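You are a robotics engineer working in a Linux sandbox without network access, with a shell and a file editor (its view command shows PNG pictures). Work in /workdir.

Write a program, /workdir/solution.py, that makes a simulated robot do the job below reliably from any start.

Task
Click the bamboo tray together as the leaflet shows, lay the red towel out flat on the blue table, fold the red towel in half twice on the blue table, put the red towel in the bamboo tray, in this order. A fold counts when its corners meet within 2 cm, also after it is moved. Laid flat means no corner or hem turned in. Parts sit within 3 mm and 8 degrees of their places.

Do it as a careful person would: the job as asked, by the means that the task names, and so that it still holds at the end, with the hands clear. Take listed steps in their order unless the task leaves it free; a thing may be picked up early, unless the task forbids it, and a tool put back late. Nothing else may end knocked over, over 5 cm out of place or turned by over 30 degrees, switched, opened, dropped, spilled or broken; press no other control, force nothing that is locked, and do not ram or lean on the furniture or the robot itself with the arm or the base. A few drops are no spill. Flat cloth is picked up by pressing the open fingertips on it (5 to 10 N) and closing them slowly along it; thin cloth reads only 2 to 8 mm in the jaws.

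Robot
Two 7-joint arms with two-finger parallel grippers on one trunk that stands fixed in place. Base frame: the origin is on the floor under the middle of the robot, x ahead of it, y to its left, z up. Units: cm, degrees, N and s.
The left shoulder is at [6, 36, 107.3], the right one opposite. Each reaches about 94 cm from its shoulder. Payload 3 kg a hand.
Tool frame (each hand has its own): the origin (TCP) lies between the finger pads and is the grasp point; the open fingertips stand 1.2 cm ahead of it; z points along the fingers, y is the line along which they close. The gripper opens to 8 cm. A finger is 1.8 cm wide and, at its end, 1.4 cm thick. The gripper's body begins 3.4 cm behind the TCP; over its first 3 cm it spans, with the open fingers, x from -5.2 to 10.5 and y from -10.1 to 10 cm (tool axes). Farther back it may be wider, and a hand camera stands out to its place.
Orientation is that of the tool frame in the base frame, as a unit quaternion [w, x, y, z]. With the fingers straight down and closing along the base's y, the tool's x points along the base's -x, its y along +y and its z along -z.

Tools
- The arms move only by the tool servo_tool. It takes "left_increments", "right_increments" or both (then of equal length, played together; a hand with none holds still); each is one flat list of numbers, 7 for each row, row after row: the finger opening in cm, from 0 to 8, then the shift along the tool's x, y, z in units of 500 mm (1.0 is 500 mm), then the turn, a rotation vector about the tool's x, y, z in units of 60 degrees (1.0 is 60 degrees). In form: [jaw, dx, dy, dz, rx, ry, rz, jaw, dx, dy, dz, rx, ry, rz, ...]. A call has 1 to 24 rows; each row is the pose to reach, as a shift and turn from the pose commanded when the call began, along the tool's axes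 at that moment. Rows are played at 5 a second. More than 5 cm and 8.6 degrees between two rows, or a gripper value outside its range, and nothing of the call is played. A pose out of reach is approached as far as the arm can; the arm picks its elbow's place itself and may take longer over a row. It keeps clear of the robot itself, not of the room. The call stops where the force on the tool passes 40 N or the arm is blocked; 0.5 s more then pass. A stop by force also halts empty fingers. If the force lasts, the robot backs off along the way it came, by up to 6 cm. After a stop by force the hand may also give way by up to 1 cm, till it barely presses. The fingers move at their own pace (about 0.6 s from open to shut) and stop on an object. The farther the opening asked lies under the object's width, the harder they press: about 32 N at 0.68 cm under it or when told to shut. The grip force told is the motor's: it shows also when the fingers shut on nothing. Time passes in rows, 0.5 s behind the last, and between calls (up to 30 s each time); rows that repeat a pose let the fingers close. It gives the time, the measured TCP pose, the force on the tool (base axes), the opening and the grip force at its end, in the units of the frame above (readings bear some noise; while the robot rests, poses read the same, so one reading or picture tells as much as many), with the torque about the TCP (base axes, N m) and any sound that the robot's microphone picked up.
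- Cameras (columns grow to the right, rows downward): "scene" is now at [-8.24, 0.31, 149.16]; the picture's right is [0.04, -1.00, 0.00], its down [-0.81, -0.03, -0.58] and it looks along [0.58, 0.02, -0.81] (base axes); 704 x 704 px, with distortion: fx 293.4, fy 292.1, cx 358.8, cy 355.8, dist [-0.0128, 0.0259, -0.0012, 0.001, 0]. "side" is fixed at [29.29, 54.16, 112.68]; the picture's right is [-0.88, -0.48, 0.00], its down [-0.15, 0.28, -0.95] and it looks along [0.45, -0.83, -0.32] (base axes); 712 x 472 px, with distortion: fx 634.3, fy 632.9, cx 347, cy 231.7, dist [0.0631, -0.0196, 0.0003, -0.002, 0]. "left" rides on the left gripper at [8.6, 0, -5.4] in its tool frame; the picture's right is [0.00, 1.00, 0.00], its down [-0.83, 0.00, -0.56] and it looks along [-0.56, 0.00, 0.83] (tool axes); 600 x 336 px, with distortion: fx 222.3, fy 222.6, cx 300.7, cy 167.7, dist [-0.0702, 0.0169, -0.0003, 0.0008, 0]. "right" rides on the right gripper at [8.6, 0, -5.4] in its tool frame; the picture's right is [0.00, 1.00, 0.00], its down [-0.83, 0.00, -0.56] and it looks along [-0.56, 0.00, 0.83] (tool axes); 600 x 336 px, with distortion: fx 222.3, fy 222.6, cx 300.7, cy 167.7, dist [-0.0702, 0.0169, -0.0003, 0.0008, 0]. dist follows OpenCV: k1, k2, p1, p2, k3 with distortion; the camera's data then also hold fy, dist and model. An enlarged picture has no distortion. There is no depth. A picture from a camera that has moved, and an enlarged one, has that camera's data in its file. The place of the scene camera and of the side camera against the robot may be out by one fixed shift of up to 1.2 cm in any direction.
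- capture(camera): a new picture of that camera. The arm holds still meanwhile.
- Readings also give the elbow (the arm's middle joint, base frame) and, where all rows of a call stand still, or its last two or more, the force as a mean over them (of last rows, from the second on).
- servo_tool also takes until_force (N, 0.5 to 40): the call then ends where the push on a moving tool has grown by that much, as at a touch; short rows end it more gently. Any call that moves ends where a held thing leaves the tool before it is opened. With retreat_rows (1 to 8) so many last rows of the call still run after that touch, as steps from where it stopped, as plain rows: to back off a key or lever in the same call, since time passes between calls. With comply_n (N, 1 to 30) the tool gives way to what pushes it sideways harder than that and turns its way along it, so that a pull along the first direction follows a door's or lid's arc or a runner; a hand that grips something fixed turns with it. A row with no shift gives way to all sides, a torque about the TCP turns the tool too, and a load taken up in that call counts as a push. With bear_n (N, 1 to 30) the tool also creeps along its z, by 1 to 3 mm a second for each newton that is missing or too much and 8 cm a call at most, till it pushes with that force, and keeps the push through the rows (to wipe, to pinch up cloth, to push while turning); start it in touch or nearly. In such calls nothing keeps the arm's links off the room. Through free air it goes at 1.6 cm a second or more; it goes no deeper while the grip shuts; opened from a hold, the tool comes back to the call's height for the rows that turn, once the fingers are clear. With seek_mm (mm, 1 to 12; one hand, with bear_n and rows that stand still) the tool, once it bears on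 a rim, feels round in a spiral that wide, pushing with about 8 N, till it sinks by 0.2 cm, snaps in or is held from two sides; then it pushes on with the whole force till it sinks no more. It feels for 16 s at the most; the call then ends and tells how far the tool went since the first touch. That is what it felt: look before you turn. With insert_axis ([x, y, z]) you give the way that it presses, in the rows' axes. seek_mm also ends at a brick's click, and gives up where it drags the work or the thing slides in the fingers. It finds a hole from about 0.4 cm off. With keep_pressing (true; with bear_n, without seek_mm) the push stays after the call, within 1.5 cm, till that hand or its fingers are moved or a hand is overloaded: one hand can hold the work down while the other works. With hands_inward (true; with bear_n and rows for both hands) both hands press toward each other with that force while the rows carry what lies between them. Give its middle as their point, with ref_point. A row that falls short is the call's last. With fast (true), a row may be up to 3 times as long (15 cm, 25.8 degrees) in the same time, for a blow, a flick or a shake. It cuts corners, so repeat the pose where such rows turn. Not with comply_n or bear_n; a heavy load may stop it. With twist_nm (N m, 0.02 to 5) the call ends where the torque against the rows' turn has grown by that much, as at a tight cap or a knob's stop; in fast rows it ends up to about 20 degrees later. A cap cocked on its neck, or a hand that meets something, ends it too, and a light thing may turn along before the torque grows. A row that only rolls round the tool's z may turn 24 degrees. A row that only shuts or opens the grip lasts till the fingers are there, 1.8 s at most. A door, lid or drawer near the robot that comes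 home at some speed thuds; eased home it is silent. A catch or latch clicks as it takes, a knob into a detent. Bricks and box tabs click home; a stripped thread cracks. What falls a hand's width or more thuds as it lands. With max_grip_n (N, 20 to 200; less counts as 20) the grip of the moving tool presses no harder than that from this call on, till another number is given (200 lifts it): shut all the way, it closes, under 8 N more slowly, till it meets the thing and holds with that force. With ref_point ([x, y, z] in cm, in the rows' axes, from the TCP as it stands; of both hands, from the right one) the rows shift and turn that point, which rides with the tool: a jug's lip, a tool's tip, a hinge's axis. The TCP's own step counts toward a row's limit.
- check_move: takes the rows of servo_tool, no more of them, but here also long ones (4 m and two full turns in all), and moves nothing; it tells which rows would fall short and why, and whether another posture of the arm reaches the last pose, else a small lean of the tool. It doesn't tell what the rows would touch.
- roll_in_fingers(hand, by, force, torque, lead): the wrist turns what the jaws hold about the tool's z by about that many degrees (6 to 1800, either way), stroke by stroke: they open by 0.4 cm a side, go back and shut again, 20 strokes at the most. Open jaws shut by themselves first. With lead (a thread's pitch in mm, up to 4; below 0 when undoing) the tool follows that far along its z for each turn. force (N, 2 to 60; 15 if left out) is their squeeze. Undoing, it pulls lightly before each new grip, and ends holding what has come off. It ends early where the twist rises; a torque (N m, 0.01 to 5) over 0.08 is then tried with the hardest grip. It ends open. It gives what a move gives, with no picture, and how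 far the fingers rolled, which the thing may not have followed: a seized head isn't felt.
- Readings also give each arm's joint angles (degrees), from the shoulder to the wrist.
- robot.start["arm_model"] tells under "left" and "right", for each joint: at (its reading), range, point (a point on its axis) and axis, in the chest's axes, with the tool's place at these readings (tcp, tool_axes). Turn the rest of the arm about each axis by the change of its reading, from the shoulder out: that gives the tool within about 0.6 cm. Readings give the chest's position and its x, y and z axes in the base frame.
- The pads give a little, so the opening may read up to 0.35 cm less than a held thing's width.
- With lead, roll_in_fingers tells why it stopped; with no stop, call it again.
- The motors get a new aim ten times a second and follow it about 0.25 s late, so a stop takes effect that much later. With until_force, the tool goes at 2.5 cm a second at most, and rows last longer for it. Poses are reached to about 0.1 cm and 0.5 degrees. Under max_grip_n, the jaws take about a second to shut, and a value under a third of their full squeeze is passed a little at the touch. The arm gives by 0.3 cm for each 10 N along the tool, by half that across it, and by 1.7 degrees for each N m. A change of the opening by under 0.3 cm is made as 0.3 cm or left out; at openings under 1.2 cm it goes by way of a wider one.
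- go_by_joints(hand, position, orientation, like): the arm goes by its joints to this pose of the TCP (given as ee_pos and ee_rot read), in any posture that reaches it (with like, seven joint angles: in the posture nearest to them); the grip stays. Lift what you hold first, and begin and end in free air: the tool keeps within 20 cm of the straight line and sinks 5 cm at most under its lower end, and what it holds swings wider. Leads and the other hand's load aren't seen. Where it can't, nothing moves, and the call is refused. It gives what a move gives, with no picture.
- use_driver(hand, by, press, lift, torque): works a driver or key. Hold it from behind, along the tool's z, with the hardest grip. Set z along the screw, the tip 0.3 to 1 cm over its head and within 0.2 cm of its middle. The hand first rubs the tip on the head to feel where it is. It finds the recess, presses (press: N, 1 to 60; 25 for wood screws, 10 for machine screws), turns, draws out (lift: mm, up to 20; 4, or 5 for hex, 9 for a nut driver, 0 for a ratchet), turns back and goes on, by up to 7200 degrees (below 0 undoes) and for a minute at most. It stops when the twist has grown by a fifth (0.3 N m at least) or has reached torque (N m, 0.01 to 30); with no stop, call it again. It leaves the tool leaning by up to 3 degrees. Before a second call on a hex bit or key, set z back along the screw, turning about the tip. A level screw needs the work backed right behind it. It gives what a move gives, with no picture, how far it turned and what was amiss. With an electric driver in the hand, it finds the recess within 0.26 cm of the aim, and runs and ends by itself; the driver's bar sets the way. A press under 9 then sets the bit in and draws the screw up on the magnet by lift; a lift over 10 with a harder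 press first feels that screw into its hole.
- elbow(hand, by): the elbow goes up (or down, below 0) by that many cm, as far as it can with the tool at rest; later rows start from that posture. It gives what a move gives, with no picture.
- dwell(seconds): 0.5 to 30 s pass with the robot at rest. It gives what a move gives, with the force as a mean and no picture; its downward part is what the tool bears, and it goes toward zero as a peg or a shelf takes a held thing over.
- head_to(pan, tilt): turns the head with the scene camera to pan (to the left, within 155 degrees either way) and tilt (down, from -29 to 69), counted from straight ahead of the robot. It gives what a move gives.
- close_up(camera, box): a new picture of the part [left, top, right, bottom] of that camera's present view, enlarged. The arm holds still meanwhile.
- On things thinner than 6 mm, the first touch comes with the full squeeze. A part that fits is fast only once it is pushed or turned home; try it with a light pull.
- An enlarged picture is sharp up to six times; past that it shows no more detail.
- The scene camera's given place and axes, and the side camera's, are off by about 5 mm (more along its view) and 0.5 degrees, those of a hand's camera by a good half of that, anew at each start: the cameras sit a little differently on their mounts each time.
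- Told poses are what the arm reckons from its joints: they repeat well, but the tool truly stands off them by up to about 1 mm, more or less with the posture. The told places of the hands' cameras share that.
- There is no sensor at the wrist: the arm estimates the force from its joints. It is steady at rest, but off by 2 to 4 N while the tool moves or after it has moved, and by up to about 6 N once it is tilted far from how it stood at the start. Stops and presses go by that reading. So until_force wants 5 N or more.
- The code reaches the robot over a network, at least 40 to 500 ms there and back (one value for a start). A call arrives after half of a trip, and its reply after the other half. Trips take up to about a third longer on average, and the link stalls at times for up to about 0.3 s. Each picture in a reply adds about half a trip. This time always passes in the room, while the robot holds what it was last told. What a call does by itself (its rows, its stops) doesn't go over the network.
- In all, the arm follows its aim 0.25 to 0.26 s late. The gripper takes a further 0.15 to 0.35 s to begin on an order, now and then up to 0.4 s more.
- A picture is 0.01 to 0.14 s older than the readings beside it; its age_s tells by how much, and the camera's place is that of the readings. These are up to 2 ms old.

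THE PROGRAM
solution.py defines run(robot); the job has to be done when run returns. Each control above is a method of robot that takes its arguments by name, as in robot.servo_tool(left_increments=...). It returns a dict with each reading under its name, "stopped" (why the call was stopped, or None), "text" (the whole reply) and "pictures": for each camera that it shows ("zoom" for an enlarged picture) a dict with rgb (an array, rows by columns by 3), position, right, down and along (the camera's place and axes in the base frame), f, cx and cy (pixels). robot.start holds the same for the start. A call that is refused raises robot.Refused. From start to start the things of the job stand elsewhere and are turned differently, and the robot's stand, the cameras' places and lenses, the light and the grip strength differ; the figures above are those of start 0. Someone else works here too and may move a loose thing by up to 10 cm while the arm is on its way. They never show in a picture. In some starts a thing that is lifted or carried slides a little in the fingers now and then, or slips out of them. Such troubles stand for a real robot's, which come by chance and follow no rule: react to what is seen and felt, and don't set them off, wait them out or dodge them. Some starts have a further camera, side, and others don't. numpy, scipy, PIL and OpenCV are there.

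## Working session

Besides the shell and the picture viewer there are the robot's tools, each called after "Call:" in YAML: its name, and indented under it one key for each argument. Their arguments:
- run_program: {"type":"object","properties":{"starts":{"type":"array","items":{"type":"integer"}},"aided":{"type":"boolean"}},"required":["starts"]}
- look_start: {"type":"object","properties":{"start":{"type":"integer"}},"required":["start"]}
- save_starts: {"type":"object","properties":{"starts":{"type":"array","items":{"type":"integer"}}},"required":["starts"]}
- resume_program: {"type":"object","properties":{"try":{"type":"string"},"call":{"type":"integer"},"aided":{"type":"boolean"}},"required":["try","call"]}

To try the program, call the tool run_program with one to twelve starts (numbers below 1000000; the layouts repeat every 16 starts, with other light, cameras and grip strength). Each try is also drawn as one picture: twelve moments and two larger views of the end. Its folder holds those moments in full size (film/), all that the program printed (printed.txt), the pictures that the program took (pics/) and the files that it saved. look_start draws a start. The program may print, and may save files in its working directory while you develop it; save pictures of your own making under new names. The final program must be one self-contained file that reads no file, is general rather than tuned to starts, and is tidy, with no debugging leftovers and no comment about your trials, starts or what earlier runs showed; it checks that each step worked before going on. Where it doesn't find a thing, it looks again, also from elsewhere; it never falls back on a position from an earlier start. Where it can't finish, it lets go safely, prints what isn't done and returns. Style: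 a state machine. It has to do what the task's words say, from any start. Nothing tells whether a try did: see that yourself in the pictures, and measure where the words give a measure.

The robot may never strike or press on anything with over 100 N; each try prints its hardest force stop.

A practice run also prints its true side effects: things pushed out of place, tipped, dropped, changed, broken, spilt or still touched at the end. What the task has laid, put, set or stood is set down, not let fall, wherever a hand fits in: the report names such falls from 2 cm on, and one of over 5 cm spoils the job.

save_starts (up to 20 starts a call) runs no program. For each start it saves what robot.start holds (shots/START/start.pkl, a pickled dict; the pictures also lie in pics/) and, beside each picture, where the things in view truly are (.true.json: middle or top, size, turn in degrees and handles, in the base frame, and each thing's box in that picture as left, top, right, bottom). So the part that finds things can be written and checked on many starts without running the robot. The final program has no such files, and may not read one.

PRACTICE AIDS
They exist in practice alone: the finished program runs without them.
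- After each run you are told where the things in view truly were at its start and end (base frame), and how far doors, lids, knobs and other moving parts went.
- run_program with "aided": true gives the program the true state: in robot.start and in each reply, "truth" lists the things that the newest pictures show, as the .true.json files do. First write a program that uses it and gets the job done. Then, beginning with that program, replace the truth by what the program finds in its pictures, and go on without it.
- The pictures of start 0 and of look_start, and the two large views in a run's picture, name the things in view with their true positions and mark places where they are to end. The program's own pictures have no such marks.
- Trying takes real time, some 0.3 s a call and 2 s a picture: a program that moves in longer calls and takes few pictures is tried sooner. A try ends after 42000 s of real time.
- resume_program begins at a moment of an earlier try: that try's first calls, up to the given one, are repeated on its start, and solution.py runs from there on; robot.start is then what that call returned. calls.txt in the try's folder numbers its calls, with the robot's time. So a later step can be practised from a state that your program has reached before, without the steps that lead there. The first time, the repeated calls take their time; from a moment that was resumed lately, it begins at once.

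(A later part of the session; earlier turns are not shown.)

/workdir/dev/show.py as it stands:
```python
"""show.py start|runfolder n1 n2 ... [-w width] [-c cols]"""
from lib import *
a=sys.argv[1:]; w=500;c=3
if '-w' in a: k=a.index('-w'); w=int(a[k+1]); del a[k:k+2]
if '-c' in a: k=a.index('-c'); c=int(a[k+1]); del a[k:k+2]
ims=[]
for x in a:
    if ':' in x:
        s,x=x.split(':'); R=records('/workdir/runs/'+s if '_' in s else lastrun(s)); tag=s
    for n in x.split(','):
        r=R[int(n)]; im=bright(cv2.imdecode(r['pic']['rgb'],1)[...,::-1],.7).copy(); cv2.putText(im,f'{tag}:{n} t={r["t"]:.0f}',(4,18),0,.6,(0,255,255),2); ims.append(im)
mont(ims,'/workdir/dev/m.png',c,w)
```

View /workdir/dev/m.png

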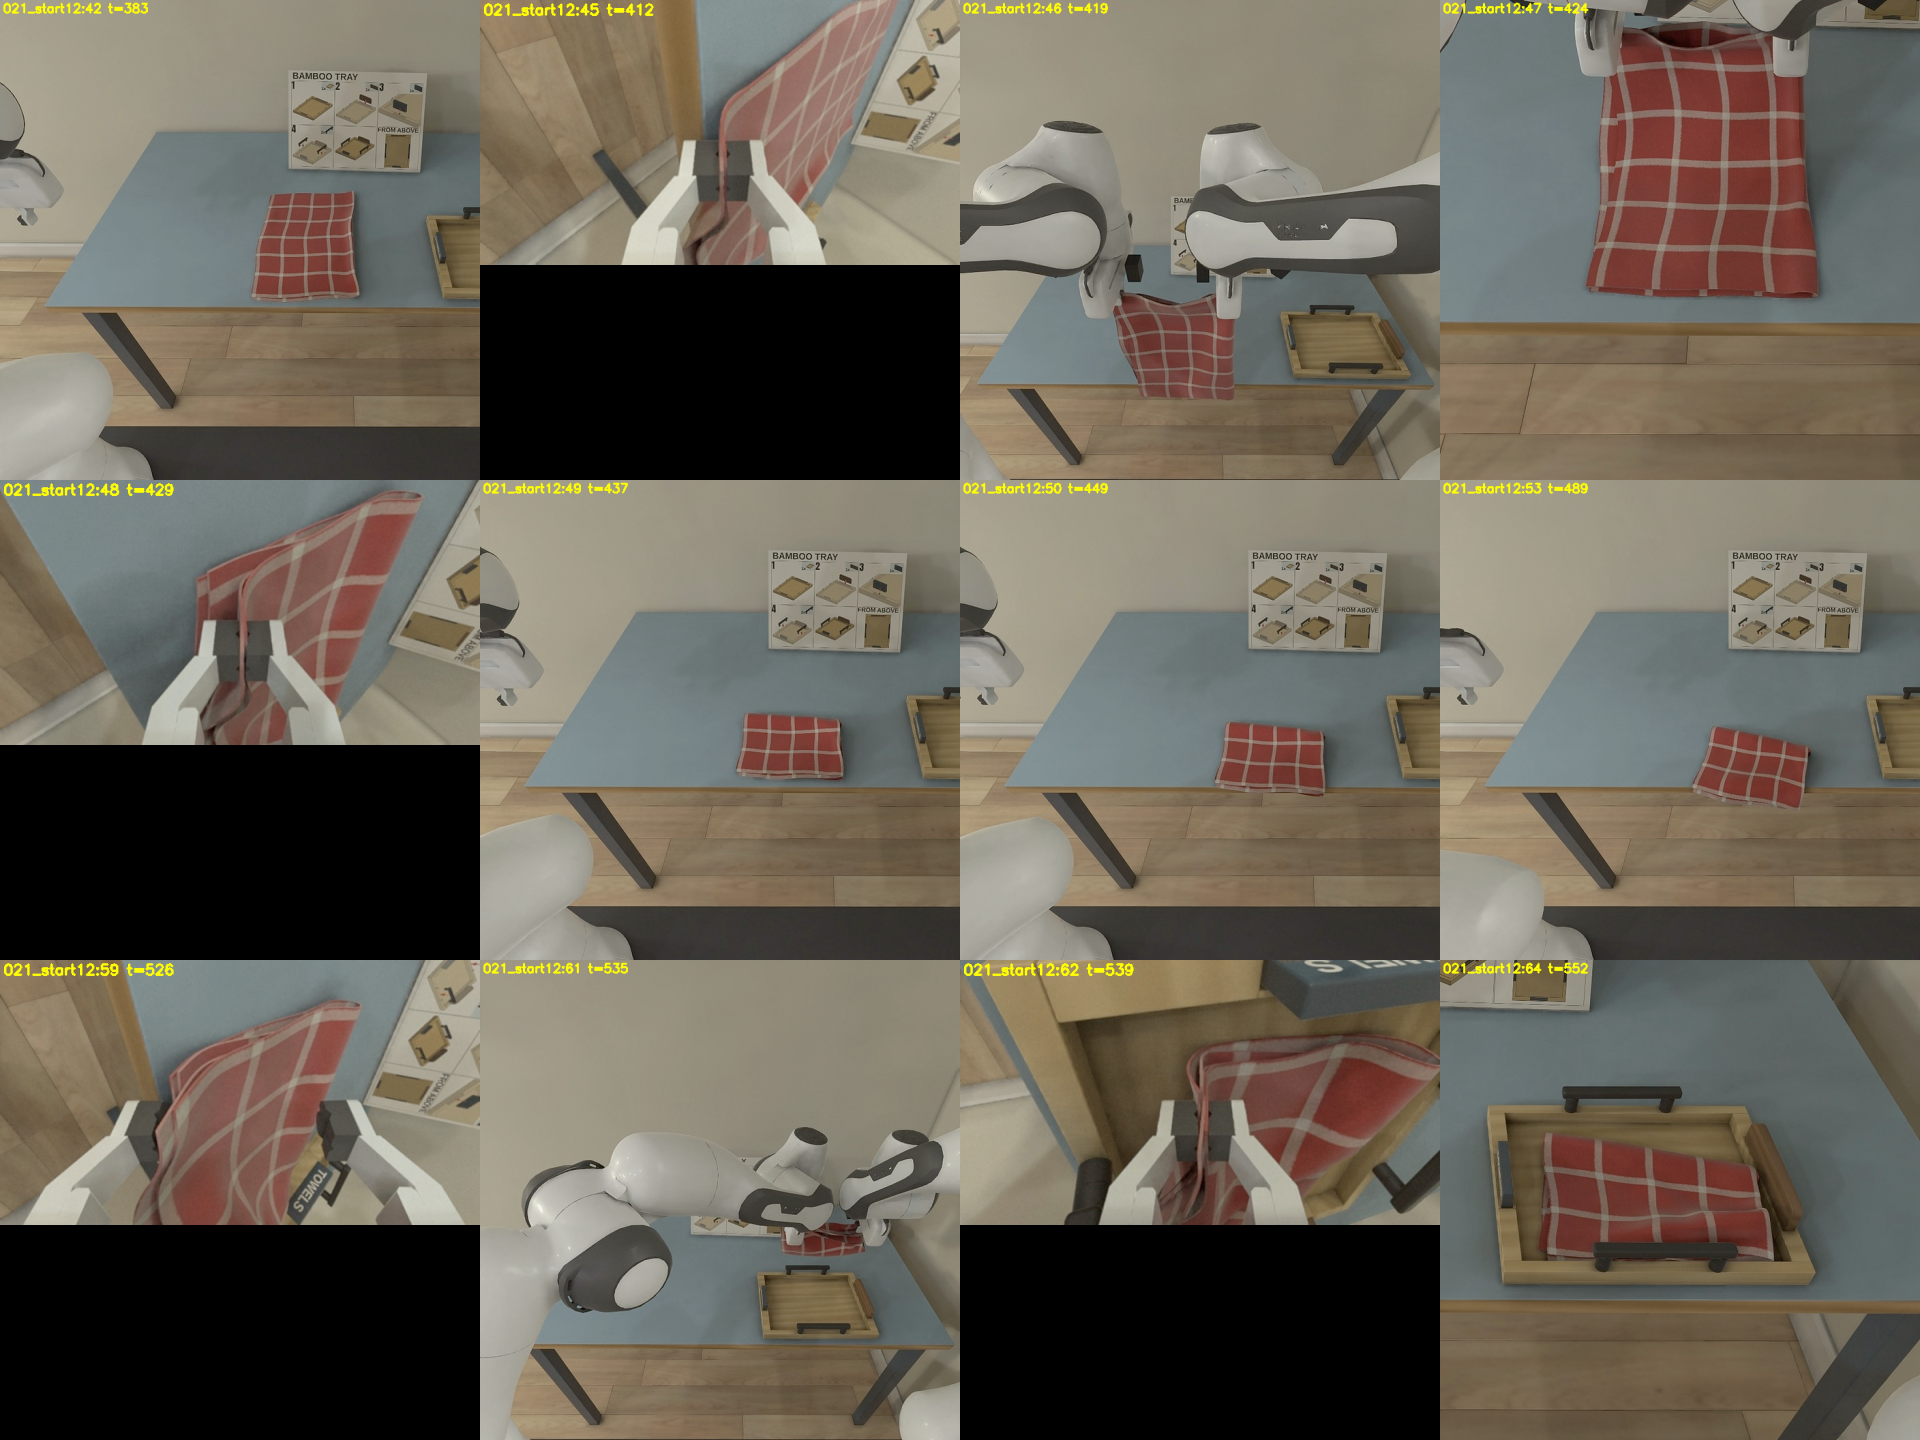

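```bash
cd /workdir && for s in 5; do echo "#### $s"; sed -n '/CLOTH/,$p' runs/021_start$s/log.txt | grep -v 'joints \[\]' | cut -c1-330 | head -70; done
```

```text
#### 5
 296.6 CLOTH begins
 299.9   towel 40 1.00 [48.28 37.32 49.77 32.83] [8.12 0.75 5.   2.62] 1.61
 299.9    seen [35.72 53.25 48.72  6.75 84.22 18.25 66.47 64.75] true [48.5, 6.3, 74.1, 80.8, 17.6, 76.2, 66.3, 64.6, 74.1, 34.2, 53.8, 74.0] 76.20 1.00
 299.9 == drag 4
 299.9   drag 2.98 Hold([65.79 14.59 74.93] way 18 span 32.3 (180, 180) lean [-14.27  -4.62]) Hold([ 55.98 -11.4   75.02] way -0 span 32.8 (180, 180) lean [-21.     0.13])
 305.4      ! {} ['stopped in row 3 (left hand): the force on the tool passed its limit at 102 N (the readings are from after the'] [('left', array([1.16, 0.17])), ('right', array([0.96, 0.47]))] [('left', [80.79, 19.43, 77.25], [11, 57, 3, 79, -19, 32, 45]), ('right', [50.24, 9.56, 77.04], [51, 40, -6, 115, -17, 13, 46])]
 305.4 TROUBLE the hands do not get through with the towel
 305.4 == recover 4
 309.7 == clear_table 4
 309.7   tray in view 41 1.61 [-0.06  0.19 -0.16] err [-0.05  0.21 -0.07] yaw -0.7 tilt 0/0.0
 309.7   tray [ 49.98 -45.1   74.  ] 90.48 goal [ 49.97 -45.11  74.  ] True
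 309.7   towel 42 1.00 [48.28 36.76 49.83 32.83] [8.19 0.75 8.88 2.69] 1.23
 309.7    seen [35.72 53.25 48.72  6.75 83.72 18.   66.47 64.75] true [48.5, 6.3, 74.1, 81.6, 17.6, 74.9, 66.3, 64.6, 74.1, 34.2, 53.8, 74.0] 74.90 1.00
 309.7 == spread 4
 309.7   corners [-15.92 -13.36  23.25  41.2 ]
 309.7   hold Hold([43.37 30.32 74.7 ] way 106 span 41.9 (90, 90) lean [-0. -0.])
 319.3   pinch [('left', array([38.5 , 48.29, 74.25]), 2.42), ('right', array([48.43, 12.42, 74.24]), 2.53)]
 323.2 TROUBLE the towel has slipped out of the fingers
 323.2 == recover 4
 327.4 == clear_table 4
 327.4   tray in view 43 1.60 [-0.05  0.18 -0.16] err [-0.04  0.2  -0.07] yaw -0.7 tilt 0/0.0
 327.4   tray [ 49.98 -45.1   74.  ] 90.48 goal [ 49.97 -45.11  74.  ] True
 327.4   towel 44 0.98 [46.7  35.92 49.9  32.54] [5.62 1.94 7.38 2.19] 0.86
 327.4    seen [36.22 52.75 48.72  7.75 83.22 17.75 66.47 64.75] true [48.4, 7.2, 74.1, 81.5, 17.5, 74.7, 66.2, 64.6, 74.1, 34.5, 52.4, 74.0] 74.70 0.99
 327.4 == spread 4
 327.4   corners [-15.53 -13.23  20.58  40.57]
 327.4   hold Hold([43.62 30.57 74.7 ] way 106 span 40.3 (90, 90) lean [-0. -0.])
 336.8   pinch [('left', array([38.87, 47.83, 74.24]), 0.24), ('right', array([48.49, 13.48, 74.2 ]), 0.46)]
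 343.7   stretched 39.61 0.24 0.24 [ 0.1 -3.5  0. ] [2.1 3.5 1.6]
 347.1    peek 45 [array([ 30.49,  29.8 , 110.88]), array([ 30.54,  -9.93, 110.99])] [28.7, -10.8, 109.4, 31.7, -12.5, 81.0, 31.6, 36.1, 83.9, 27.7, 31.2, 109.2] 112.60 0.21
 361.4   towel 46 0.85 [49.37 31.26 48.51 26.79] [3.62 1.75 1.38 8.25] 1.38
 361.4    seen [ 48.47  38.25  44.97 -11.    76.22 -11.75  75.22  36.75] true [70.9, -13.1, 74.1, 44.9, -11.2, 74.1, 48.1, 38.5, 74.1, 68.8, 34.4, 75.1] 76.00 0.84
 361.4 == spread 4
 361.4   corners [-16.11  -9.87 -10.26   2.63]
 361.4   hold Hold([47.91 13.54 74.7 ] way 86 span 43.0 (90, 90) lean [-0.  0.])
 368.9   pinch [('left', array([49.34, 32.66, 74.18]), 0.26), ('right', array([46.63, -5.5 , 74.18]), 0.26)]
 374.9   stretched 39.50 0.26 0.26 [-0.3 -2.4  0.2] [1.6 3.9 2.8]
 378.4    peek 47 [array([ 30.49,  29.74, 110.99]), array([ 30.56,  -9.98, 111.08])] [33.0, -15.6, 81.9, 29.3, -10.4, 109.2, 28.9, 30.3, 109.2, 31.8, 32.6, 81.6] 112.70 0.20
 392.3   towel 48 0.86 [49.25 30.53 48.   29.5 ] [2.38 0.62 4.19 0.94] 0.75
 392.3    seen [ 46.22  32.25  45.72 -17.    76.22 -15.75  75.72  32.25] true [45.4, -17.3, 74.1, 69.8, -15.3, 74.3, 70.9, 32.3, 74.2, 45.4, 32.4, 74.3] 76.30 0.84
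 392.3 == spread 4
 392.3   corners [-16.14  -9.4  -10.52  -8.47]
 392.3   hold Hold([47.17  7.61 74.7 ] way 89 span 42.9 (90, 90) lean [-0.  0.])
 403.8   pinch [('left', array([47.39, 26.81, 74.2 ]), 0.29), ('right', array([ 47.02, -11.5 ,  74.2 ]), 0.19)]
 409.9   stretched 39.64 0.29 0.19 [-0.2 -2.5  0. ] [2.4 3.1 2. ]
 413.3    peek 49 [array([ 30.57,  29.9 , 110.87]), array([ 30.52, -10.06, 110.98])] [28.3, -11.6, 110.6, 30.9, -11.5, 76.8, 32.0, 37.3, 82.3, 28.6, 30.8, 109.2] 112.50 0.13
 427.2   towel 50 0.91 [48.72 32.72 45.95 30.64] [4.94 1.88 3.44 9.31] 1.00
 427.2    seen [ 46.72  39.    39.97  -9.25  72.47 -13.    76.72  32.75] true [70.1, -12.7, 75.9, 39.9, -9.7, 74.1, 46.5, 39.4, 74.1, 70.3, 33.7, 74.2] 76.30 0.88
 427.2 == spread 4
 427.2   corners [-15.93 -10.27  -9.29  -1.19]
 427.2   hold Hold([44.53 14.71 74.7 ] way 82 span 42.3 (90, 90) lean [-0.  0.])
 438.9   pinch [('left', array([47.06, 33.42, 74.2 ]), 0.32), ('right', array([41.99, -4.03, 74.2 ]), 0.22)]
 444.5   stretched 37.84 0.34 0.22 [-0.7 -2.1  0. ] [2.9 3.3 2.2]
 448.0    peek 51 [array([ 30.42,  28.9 , 111.05]), array([ 30.44,  -9.07, 111.02])] [31.9, -14.8, 81.2, 29.4, -11.9, 109.6, 29.1, 28.9, 109.3, 31.2, 32.7, 81.7] 112.60 0.20
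 466.6   elbow left [-5.0, 24.39, 135.81] [-40.1, -43.5, 12.7, 155.7, 9.6, 67.0, -34.9]
 468.8   towel 52 0.86 [47.76 30.08 47.5  31.31] [4.94 1.69 1.69 3.06] 1.14
 468.8    seen [ 44.47  32.5   45.47 -15.25  75.47 -13.    75.72  34.5 ] true [45.4, -15.6, 74.1, 70.1, -13.2, 74.3, 71.9, 34.7, 74.5, 44.0, 33.2, 74.6] 76.00 0.83
 468.8 == spread 4
 468.8   corners [-15.31  -9.33 -10.37  -8.89]
 468.8   hold Hold([46.17  8.65 74.7 ] way 91 span 41.4 (90, 90) lean [-0. -0.])
 476.8   pinch [('left', array([45.91, 27.11, 74.19]), 0.26), ('right', array([46.7 , -9.7 , 74.25]), 0.34)]
 483.2   stretched 39.52 0.26 0.26 [-0.5 -2.2 -0.9] [2.7 2.4 1.9]
 486.6    peek 53 [array([ 30.52,  29.74, 110.98]), array([ 30.58,  -9.99, 111.  ])] [29.1, -10.0, 109.2, 32.6, -13.3, 80.7, 33.0, 35.4, 82.1, 28.8, 30.7, 109.3] 112.60 0.19
 505.0   towel 54 0.88 [49.29 32.   45.25 30.58] [ 1.38  1.88  6.06 11.69] 1.53
 505.0    seen [ 46.72  37.75  44.72 -11.5   76.72 -12.    76.97  33.25] true [71.8, -12.5, 74.1, 44.5, -11.7, 74.1, 46.3, 37.8, 74.1, 70.3, 34.1, 74.2] 76.30 0.85
 505.0 == spread 4
 505.0   corners [-16.21  -9.55  -8.27  -2.79]
 505.0   hold Hold([46.92 13.08 74.7 ] way 88 span 42.9 (90, 90) lean [-0.  0.])
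 517.0   pinch [('left', array([47.72, 32.14, 74.2 ]), 0.26), ('right', array([46.15, -5.97, 74.22]), 0.29)]
 522.5   stretched 38.00 0.26 0.24 [-0.4 -4.1 -0.5] [2.1 3.6 1.4]
```

```bash
cd /workdir && for s in 4; do echo "#### $s"; sed -n '/CLOTH/,$p' runs/021_start$s/log.txt | grep -v 'joints \[\]\|elbow' | cut -c1-230 | head -48; done; for s in 4 6 15 5; do echo $s $(grep -E 'towel [0-9]+|peek' runs/021_start$s/log.txt | awk '{print $2=="peek"? "p"$3 : $3":"$4}'); done
```

```text
#### 4
 262.0 CLOTH begins
 265.1   towel 34 0.24 [19.6  18.25 14.39 21.36] [ 4.25  1.94 15.38  7.31] 0.68
 265.1    seen [52.28 30.75 50.28 11.25 68.53 11.   72.78 24.75] true [49.6, 30.2, 76.2, 51.1, 10.4, 74.1, 70.0, 12.7, 74.5, 70.1, 26.8, 74.1] 80.20 0.23
 265.1 == spread 4
 268.9   from above [50.78 30.   49.28 10.75 68.28 10.5  71.78 24.  ] [ 1.56  0.75 14.56  3.62]
 271.3   corners [-6.41 -7.09 -1.02 -8.03]
 271.3   hold Hold([60.95 25.85 75.02] way -16 span 15.4 (90, 270) lean [ -5.77 -20.19])
 283.4   pinch [('right', array([53.77, 28.36, 74.7 ]), 0.62)]
 286.1    peek 36 [array([ 35.  ,  50.06, 106.85]), array([41.41, 31.42, 77.55])] [35.6, 32.1, 74.5, 51.5, 9.8, 74.1, 73.0, 14.9, 74.1, 66.0, 31.4, 74.1] 80.10 0.40
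 293.4   pinch [('left', array([68.65, 24.13, 74.46]), 0.2)]
 305.0   stretched 37.75 0.20 0.34 [ 0.5 -3.7  0.6] [-2.7  3.7 -0.7]
 308.4    peek 37 [array([ 77.46,  28.87, 109.03]), array([ 77.57,  -8.98, 108.94])] [76.7, -8.0, 97.7, 84.0, -7.3, 78.9, 75.8, 32.4, 102.7, 78.6, 12.4, 93.6] 112.10 0.17
 330.1   towel 38 0.67 [36.38 33.3  47.58 14.67] [21.88 16.12  1.88 11.25] 0.77
 330.1    seen [ 36.78  22.    42.03 -14.    74.53  -6.75  47.28  32.25] true [49.8, -5.5, 74.1, 74.2, -6.5, 74.1, 45.6, 33.2, 74.1, 51.5, 12.8, 74.1] 77.20 0.68
 330.1 == spread 4
 330.1   corners [ -4.51  -9.15 -13.57   0.83]
 330.1   hold Hold([59.92 12.06 74.82] way 125 span 41.2 (90, 90) lean [-6.56 -4.58])
 337.9   pinch [('left', array([49.57, 27.12, 74.29]), 0.23), ('right', array([70.72, -2.82, 74.32]), 0.2)]
 344.4   stretched 39.61 0.23 0.20 [-1.7 -2.  -0.9] [-1.4  3.7 -0.9]
 347.8    peek 39 [array([ 77.5 ,  29.71, 108.97]), array([ 77.6 ,  -9.96, 108.97])] [77.8, -13.4, 78.1, 78.1, -11.4, 106.4, 80.1, 29.1, 106.4, 77.3, 32.5, 77.1] 110.90 0.15
 359.8   towel 40 0.84 [48.03 28.55 48.52 31.52] [6.25 4.19 0.88 2.25] 1.62
 359.8    seen [ 37.28  34.    39.03 -14.    67.53 -15.75  68.78  32.75] true [67.3, -16.0, 74.1, 41.6, -13.3, 74.3, 39.4, 34.4, 74.6, 68.0, 32.8, 74.9] 75.90 0.85
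 359.8 == spread 4
 359.8   corners [-10.06  -8.86 -15.93  -9.33]
 359.8   hold Hold([66.96  8.53 74.7 ] way 89 span 42.1 (90, 90) lean [-0.  0.])
 368.5   pinch [('left', array([67.69, 27.34, 74.18]), 0.23), ('right', array([ 66.6 , -10.19,  74.2 ]), 0.23)]
 375.3   stretched 39.55 0.23 0.23 [-1.  -0.3  0.7] [-1.5  4.1 -2.4]
 378.7    peek 41 [array([ 77.42,  29.79, 109.05]), array([ 77.63,  -9.99, 108.99])] [79.5, -11.0, 108.5, 75.3, -13.8, 77.6, 72.7, 34.4, 76.4, 78.9, 30.5, 108.0] 110.80 0.15
 395.6   towel 42 0.86 [47.   29.5  48.27 30.28] [0.38 4.31 4.56 3.12] 0.95
 395.6    seen [ 38.53  32.75  38.03 -14.25  67.53 -14.25  68.78  34.  ] true [42.4, -14.8, 74.7, 66.7, -14.4, 74.5, 68.2, 34.3, 74.1, 40.5, 32.0, 74.4] 76.00 0.85
 395.6 == spread 4
 395.6   corners [-10.23  -8.72 -15.39  -9.53]
 395.6   hold Hold([66.96  9.91 74.7 ] way 89 span 41.9 (90, 90) lean [-0.  0.])
 403.6   pinch [('left', array([67.5 , 28.56, 74.19]), 0.23), ('right', array([66.63, -8.68, 74.19]), 0.25)]
 409.9   stretched 39.46 0.23 0.25 [-2.4 -2.3 -0.4] [-1.3  3.3 -1.2]
 413.3    peek 43 [array([ 77.53,  29.83, 108.93]), array([ 77.57,  -9.88, 109.08])] [76.0, -15.2, 77.4, 78.7, -10.9, 108.2, 79.2, 30.2, 108.0, 75.2, 33.2, 76.8] 110.80 0.14
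 429.6   towel 44 0.84 [46.01 29.67 47.51 29.46] [ 7.44  9.88  2.19 20.62] 1.72
 429.6    seen [ 38.03  34.5   37.03 -11.5   66.28 -16.5   67.28  31.  ] true [66.0, -16.9, 74.1, 41.4, -10.5, 74.2, 40.5, 35.0, 74.4, 63.2, 29.1, 74.1] 75.80 0.83
 429.6 == spread 4
 429.6   corners [ -8.66  -8.61 -14.17  -7.01]
 429.6   hold Hold([65.58  7.28 74.7 ] way 89 span 41.1 (90, 90) lean [-0.  0.])
 441.2   pinch [('left', array([66.09, 25.63, 74.27]), 0.55), ('right', array([ 65.37, -10.99,  74.19]), 0.23)]
 447.1   stretched 37.80 0.22 0.23 [-2.4 -2.7  0.3] [-2.5  0.6 -1.3]
 450.5    peek 45 [array([ 77.52,  28.88, 108.93]), array([ 77.54,  -9.07, 108.88])] [79.4, -9.9, 108.3, 74.4, -12.3, 77.4, 76.2, 35.0, 78.0, 81.1, 26.6, 108.2] 111.80 0.15
 467.9   towel 46 0.79 [43.62 31.08 43.76 27.17] [ 5.5   3.44 16.94  4.12] 0.49
 467.9    seen [ 39.78  33.5   36.53 -10.    67.28  -5.5   66.53  38.25] true [41.3, -9.3, 74.3, 61.4, -5.7, 74.1, 66.2, 38.3, 74.1, 42.5, 29.7, 74.5] 78.10 0.79
 467.9 == spread 4
 467.9   corners [ -8.85  -8.43 -12.72  -7.83]
4 34:0.24 p36 p37 38:0.67 p39 40:0.84 p41 42:0.86 p43 44:0.84 p45 46:0.79 p47 48:0.77 p49 50:0.85 p51 52:0.84 p53 54:0.84
6 36:0.24 p38 p39 40:0.58 p41 42:0.81 p43 44:0.84 p45 46:0.83 p47 48:0.84 p49 50:0.80 p51 52:0.84 p53 54:0.81 p55 56:0.83
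15 39:0.24 p41 p42 43:0.75 p44 45:0.85 p46 47:0.87 p48 49:0.87 p50 51:0.87 p52 53:0.89 55:0.89 57:0.89 59:0.89 61:0.89 63:0.89 65:0.89
5 30:1.02 40:1.00 42:1.00 44:0.98 p45 46:0.85 p47 48:0.86 p49 50:0.91 p51 52:0.86 p53 54:0.88 p55 56:0.82 p57 58:0.88 p59 60:0.84
```

```bash
cd /workdir && python3 dev/show.py 021_start4:35,36,37,38,39,40,41,42 021_start15:42,43,44,45,46,47,52,53 -w 480 -c 4 2>&1 | tail -3
```

```text
(no output)
```

View /workdir/dev/m.png

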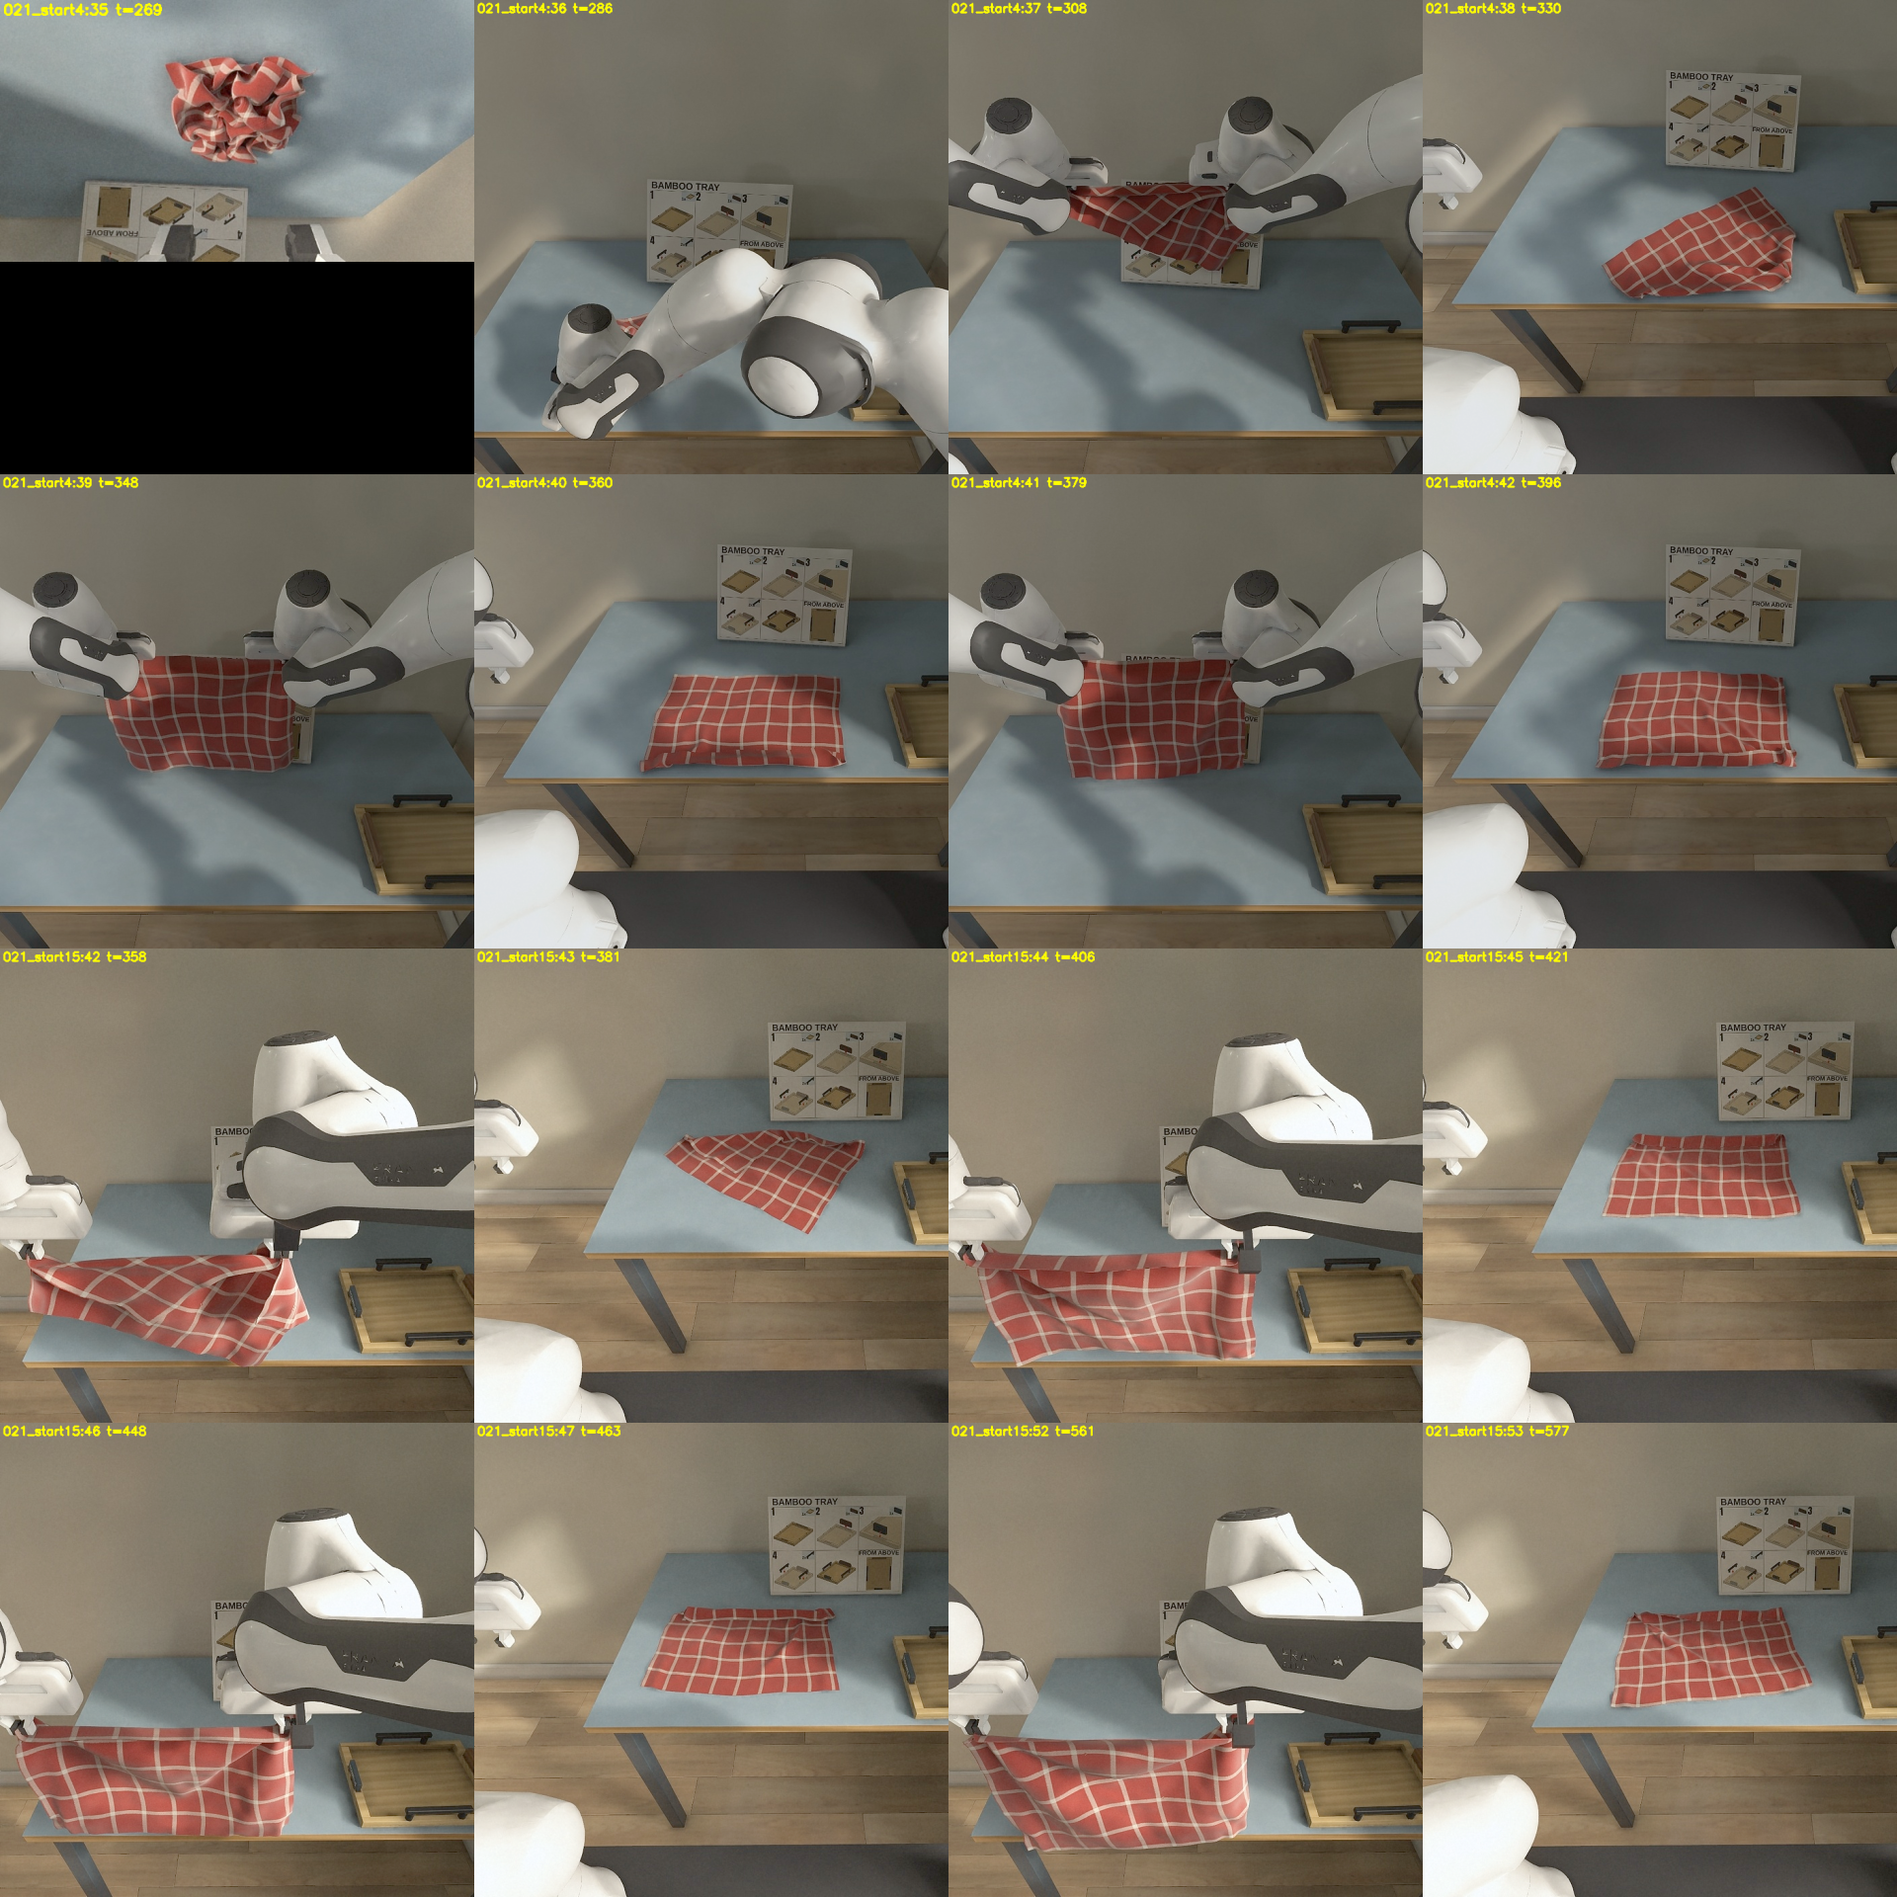

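```bash
cd /workdir && sed -n '/towel 53/,$p' runs/021_start15/log.txt | grep -v 'joints \[\]\|elbow' | cut -c1-330 | head -14; grep -n "LEAFLET" -B1 -A3 src/b_shapes.py; for s in 0; do echo "#### $s"; grep -v 'joints \[\]\|elbow' runs/021_start$s/log.txt | cut -c1-250 | sed -n '4,48p'; done
```

```text
 577.3   towel 53 0.89 [48.9  30.64 44.83 33.59] [3.69 0.38 5.38 2.19] 1.84
 577.3    seen [ 45.43  33.    51.68 -15.5   81.68  -9.25  78.93  35.5 ] true [51.6, -15.6, 74.3, 75.2, -9.8, 74.3, 74.5, 35.6, 76.3, 45.4, 33.2, 74.5] 77.20 0.86
 577.3   slack [0.26 1.57 3.04 4.46 2.45 1.52] 0
 577.3 == smooth 4
 577.3   smooth 4.46 Hold([ 65.93 -10.14  75.02] way 191 span 26.5 (180, 180) lean [-20.59  -4.14])
 582.8      ! {'fast': True} ['left hand out of reach, approached as far as the arm can: row 12 (row 12: the arm would meet the other arm; sh', 'stopped in row 13 (left hand): the arm was blocked (arm near the other arm); the commanded pose is now the mea'] [('left', array([10.72, 11.27])), ('right', array([10.16, 13.75]))] [('l
 582.8 TROUBLE a hand was stopped on its way: stopped in row 13 (left hand): the arm was blocked (arm near the other arm); the commanded pose is now the measured one
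 582.8 == recover 4
 583.7      ! {} ['left hand out of reach, approached as far as the arm can: row 1 (row 1: the arm would meet the other arm; shor'] [('left', array([4.92, 0.42])), ('right', array([2.46, 0.51]))] [('left', [50.81, -7.52, 92.26], [34, 21, 13, 116, -34, 40, -86]), ('right', [74.66, -10.86, 94.55], [146, -67, -103, 93, -81, 64, -12
 585.3      ! {'fast': True} ['left hand out of reach, approached as far as the arm can: row 1 (row 1: the arm would meet the other arm; shor'] [('left', array([ 60.95, 158.1 ])), ('right', array([ 57.02, 177.82]))] [('left', [50.77, -7.52, 95.43], [33, 18, 15, 115, -31, 42, -89]), ('right', [74.63, -10.81, 95.96], [146, -66, -1
 598.6 == clear_table 4
 598.6   tray in view 54 1.58 [-0.02 -0.09 -0.1 ] err [ 0.13 -0.18 -0.07] yaw 0.5 tilt 0/0.0
 598.6   tray [ 54.61 -42.05  74.  ] -88.38 goal [ 54.68 -41.67  74.  ] True
 598.6   towel 55 0.89 [48.84 30.84 44.85 33.08] [3.94 1.5  5.62 3.88] 1.67
99-                   + [box((-16.4, 16.4), (y - 0.7, y + 0.7), (0, RIM + 1)) for y in (11.7, -11.7)], pitch=0.6)
100:BEHIND_LEAFLET = Shape([Prism([(0, -21, 0), (15.1, -21, 26.4), (20, -21, 26.4), (20, -21, 0)], 42 * Y)], pitch=1.0)
101:LEAFLET = Shape([Prism([(0, -21, 0.2), (15.1, -21, 26.4), (15.4, -21, 26.2), (0.3, -21, 0)], 42 * Y)], pitch=1.5)
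102-SHAPES = {
103-    "board": Shape([rounded_board(14, 1.2, 5.2, 1.5)]),
104-    "block": Shape([box((-4, 4), (-0.6, 0.6), (0, 4.2))],
#### 0
   2.6 == calibrate 0
  20.8   tray in view 2 1.66 [-0.15 -0.18  0.75] err [-0.22  0.11 -0.07] yaw -0.1 tilt 0/0.0
  20.8 calibrated [ 0.05 -0.16  0.24 -0.13 -0.16 -0.19] [0.9  0.95 0.95 0.91] err [-0.15  0.06 -0.07] yaw -0.0 tilt 0/0.0
  26.7 scene [-0.62  0.44 -1.77  0.07 -0.03 -0.4 ] [0.84 0.84] [ 45.22 -14.8   74.  ]
  26.7 == find_parts 0
  26.7   tray in view 7 1.56 [-0.14 -0.04 -0.12] err [-0.29  0.02 -0.07] yaw -0.1 tilt 0/0.0
  26.7   seen 8 board 1.59 [ 76.71 -27.47  74.  ] False err [0.13 0.09 0.  ] yaw -0.3 tilt 0/0.0
  26.7   seen 8 rail 0.78 [ 75.39 -14.05  74.  ] False err [0.59 1.21 0.95] yaw 21.5 tilt 94/0.0
  26.7 == draw_tray_near 0
  26.7   effort 6.42
  26.7   slide [ 72.87 -52.91  74.  ] [ 66.87 -48.91  74.  ] 1.41
  40.4   tray in view 9 1.72 [-0.04  0.02 -0.04] err [-0.19  0.07 -0.07] yaw -0.1 tilt 0/0.0
  53.5   tray in view 10 1.71 [ 0.4   0.11 -0.63] err [-0.14  0.07 -0.07] yaw 0.3 tilt 0/0.0
  53.5 == pick 0
  53.5   grasp [0.04 2.38] [ 76.71 -27.47  78.7 ] [0. 0. 0.] 80.81
  58.5   close 11 1.63 [-0.01 -0.07 -0.08] err [0.12 0.03 0.  ] yaw -0.4 tilt 0/0.0
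  58.5   grasp [0.04 2.38] [ 76.78 -27.48  78.7 ] [0. 0. 0.] 80.74
  64.8   gripped 1.16 31.70 [ 0.4 -0.5 -0.3]
  66.2 == align 0
  69.9   tray in view 12 1.62 [-0.02 -0.05  0.02] err [-0.16  0.02 -0.07] yaw 0.4 tilt 0/0.0
  74.0   held 13 0.80 [0.09 0.06 0.01 0.16] before err [ 0.17  0.01 -0.04] yaw 0.3 tilt 0/0.0 after err [ 0.08  0.07 -0.05] yaw 0.3 tilt 0/0.2
  74.0   low 0.84 [ 0.06  0.02 -0.01] err [-0.11  0.06 -0.07] yaw 0.3 tilt 0/0.0
  74.0 == insert 0
  81.2   slid [-0.02 -0.02  0.01  0.17 -0.26 -0.01] [ 0.   2.5 -1.4]
  82.5      ! {'until_force': 12} ['stopped in row 4 (right hand): the held thing left the tool; the commanded pose is now the measured one'] [] 
  82.5   swung [ 0.66 -0.01 -1.4   0.44 -3.41 -0.18] [ 0.1 -0.7 -0.2]
  84.2   home [ 0.76 -0.1  -1.7   0.62 -3.27 -0.02] [-2.9 -1.1 11.7]
  84.2 TROUBLE the board has not gone down into its slot
  84.2 == recover 0
  88.2 == find_parts 0
  88.2   tray in view 14 1.45 [-0.14 -0.2  -0.62] err [-0.17 -0.02 -0.07] yaw -0.3 tilt 0/0.0
  88.2   seen 15 board 0.82 [118.14  10.1   74.  ] False err [-37.85 -62.18  -0.6 ] yaw -73.3 tilt 0/0.0
  88.2   seen 15 rail 0.78 [ 75.02 -14.02  74.  ] False err [0.97 1.21 0.95] yaw 21.5 tilt 94/0.0
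  88.2   seen 16 board 0.75 [ 77.98 -48.32  75.2 ] True err [ 3.68 -2.   -2.7 ] yaw 0.6 tilt 0/90.0
  88.2   seen 17 board 0.79 [119.14 -43.4   74.  ] False err [-33.14 -19.03  -0.6 ] yaw 90.0 tilt 0/0.0
  88.2   seen 17 rail 0.74 [ 75.17 -14.83  74.  ] False err [0.32 2.12 0.95] yaw 9.8 tilt 94/0.0
  88.2   seen 18 board 0.87 [118.4   10.11  74.  ] False err [-37.92 -62.3   -0.6 ] yaw -73.4 tilt 0/0.0
 110.4   seen 19 board 0.70 [43.2  17.67 74.6 ] True err [ 72.18  -2.6  -33.92] yaw 17.0 tilt 0/90.0
 110.4   seen 19 rail 0.88 [ 76.89 -11.08  75.  ] True err [-0.14  0.06 -0.24] yaw -0.3 tilt 94/94.0
 110.4   red 0.35
 110.4   seen 19 block 0.93 [ 67.88 -29.43  74.  ] False err [ 0.07 -0.    0.  ] yaw 0.6 tilt 0/0.0
 119.2   seen 20 board 0.62 [115.2  -44.21  74.  ] False err [ -8.94 -33.02  -0.6 ] yaw 45.4 tilt 0/0.0
 119.2   seen 20 rail 0.81 [ 76.87 -11.11  75.  ] True err [-0.15  0.06 -0.2 ] yaw -0.5 tilt 94/94.0
 119.2   red 0.39
 119.2   seen 20 rail 0.72 [94.66 21.28 74.  ] False err [38.52  5.41  0.95] yaw 80.5 tilt 94/0.0
```

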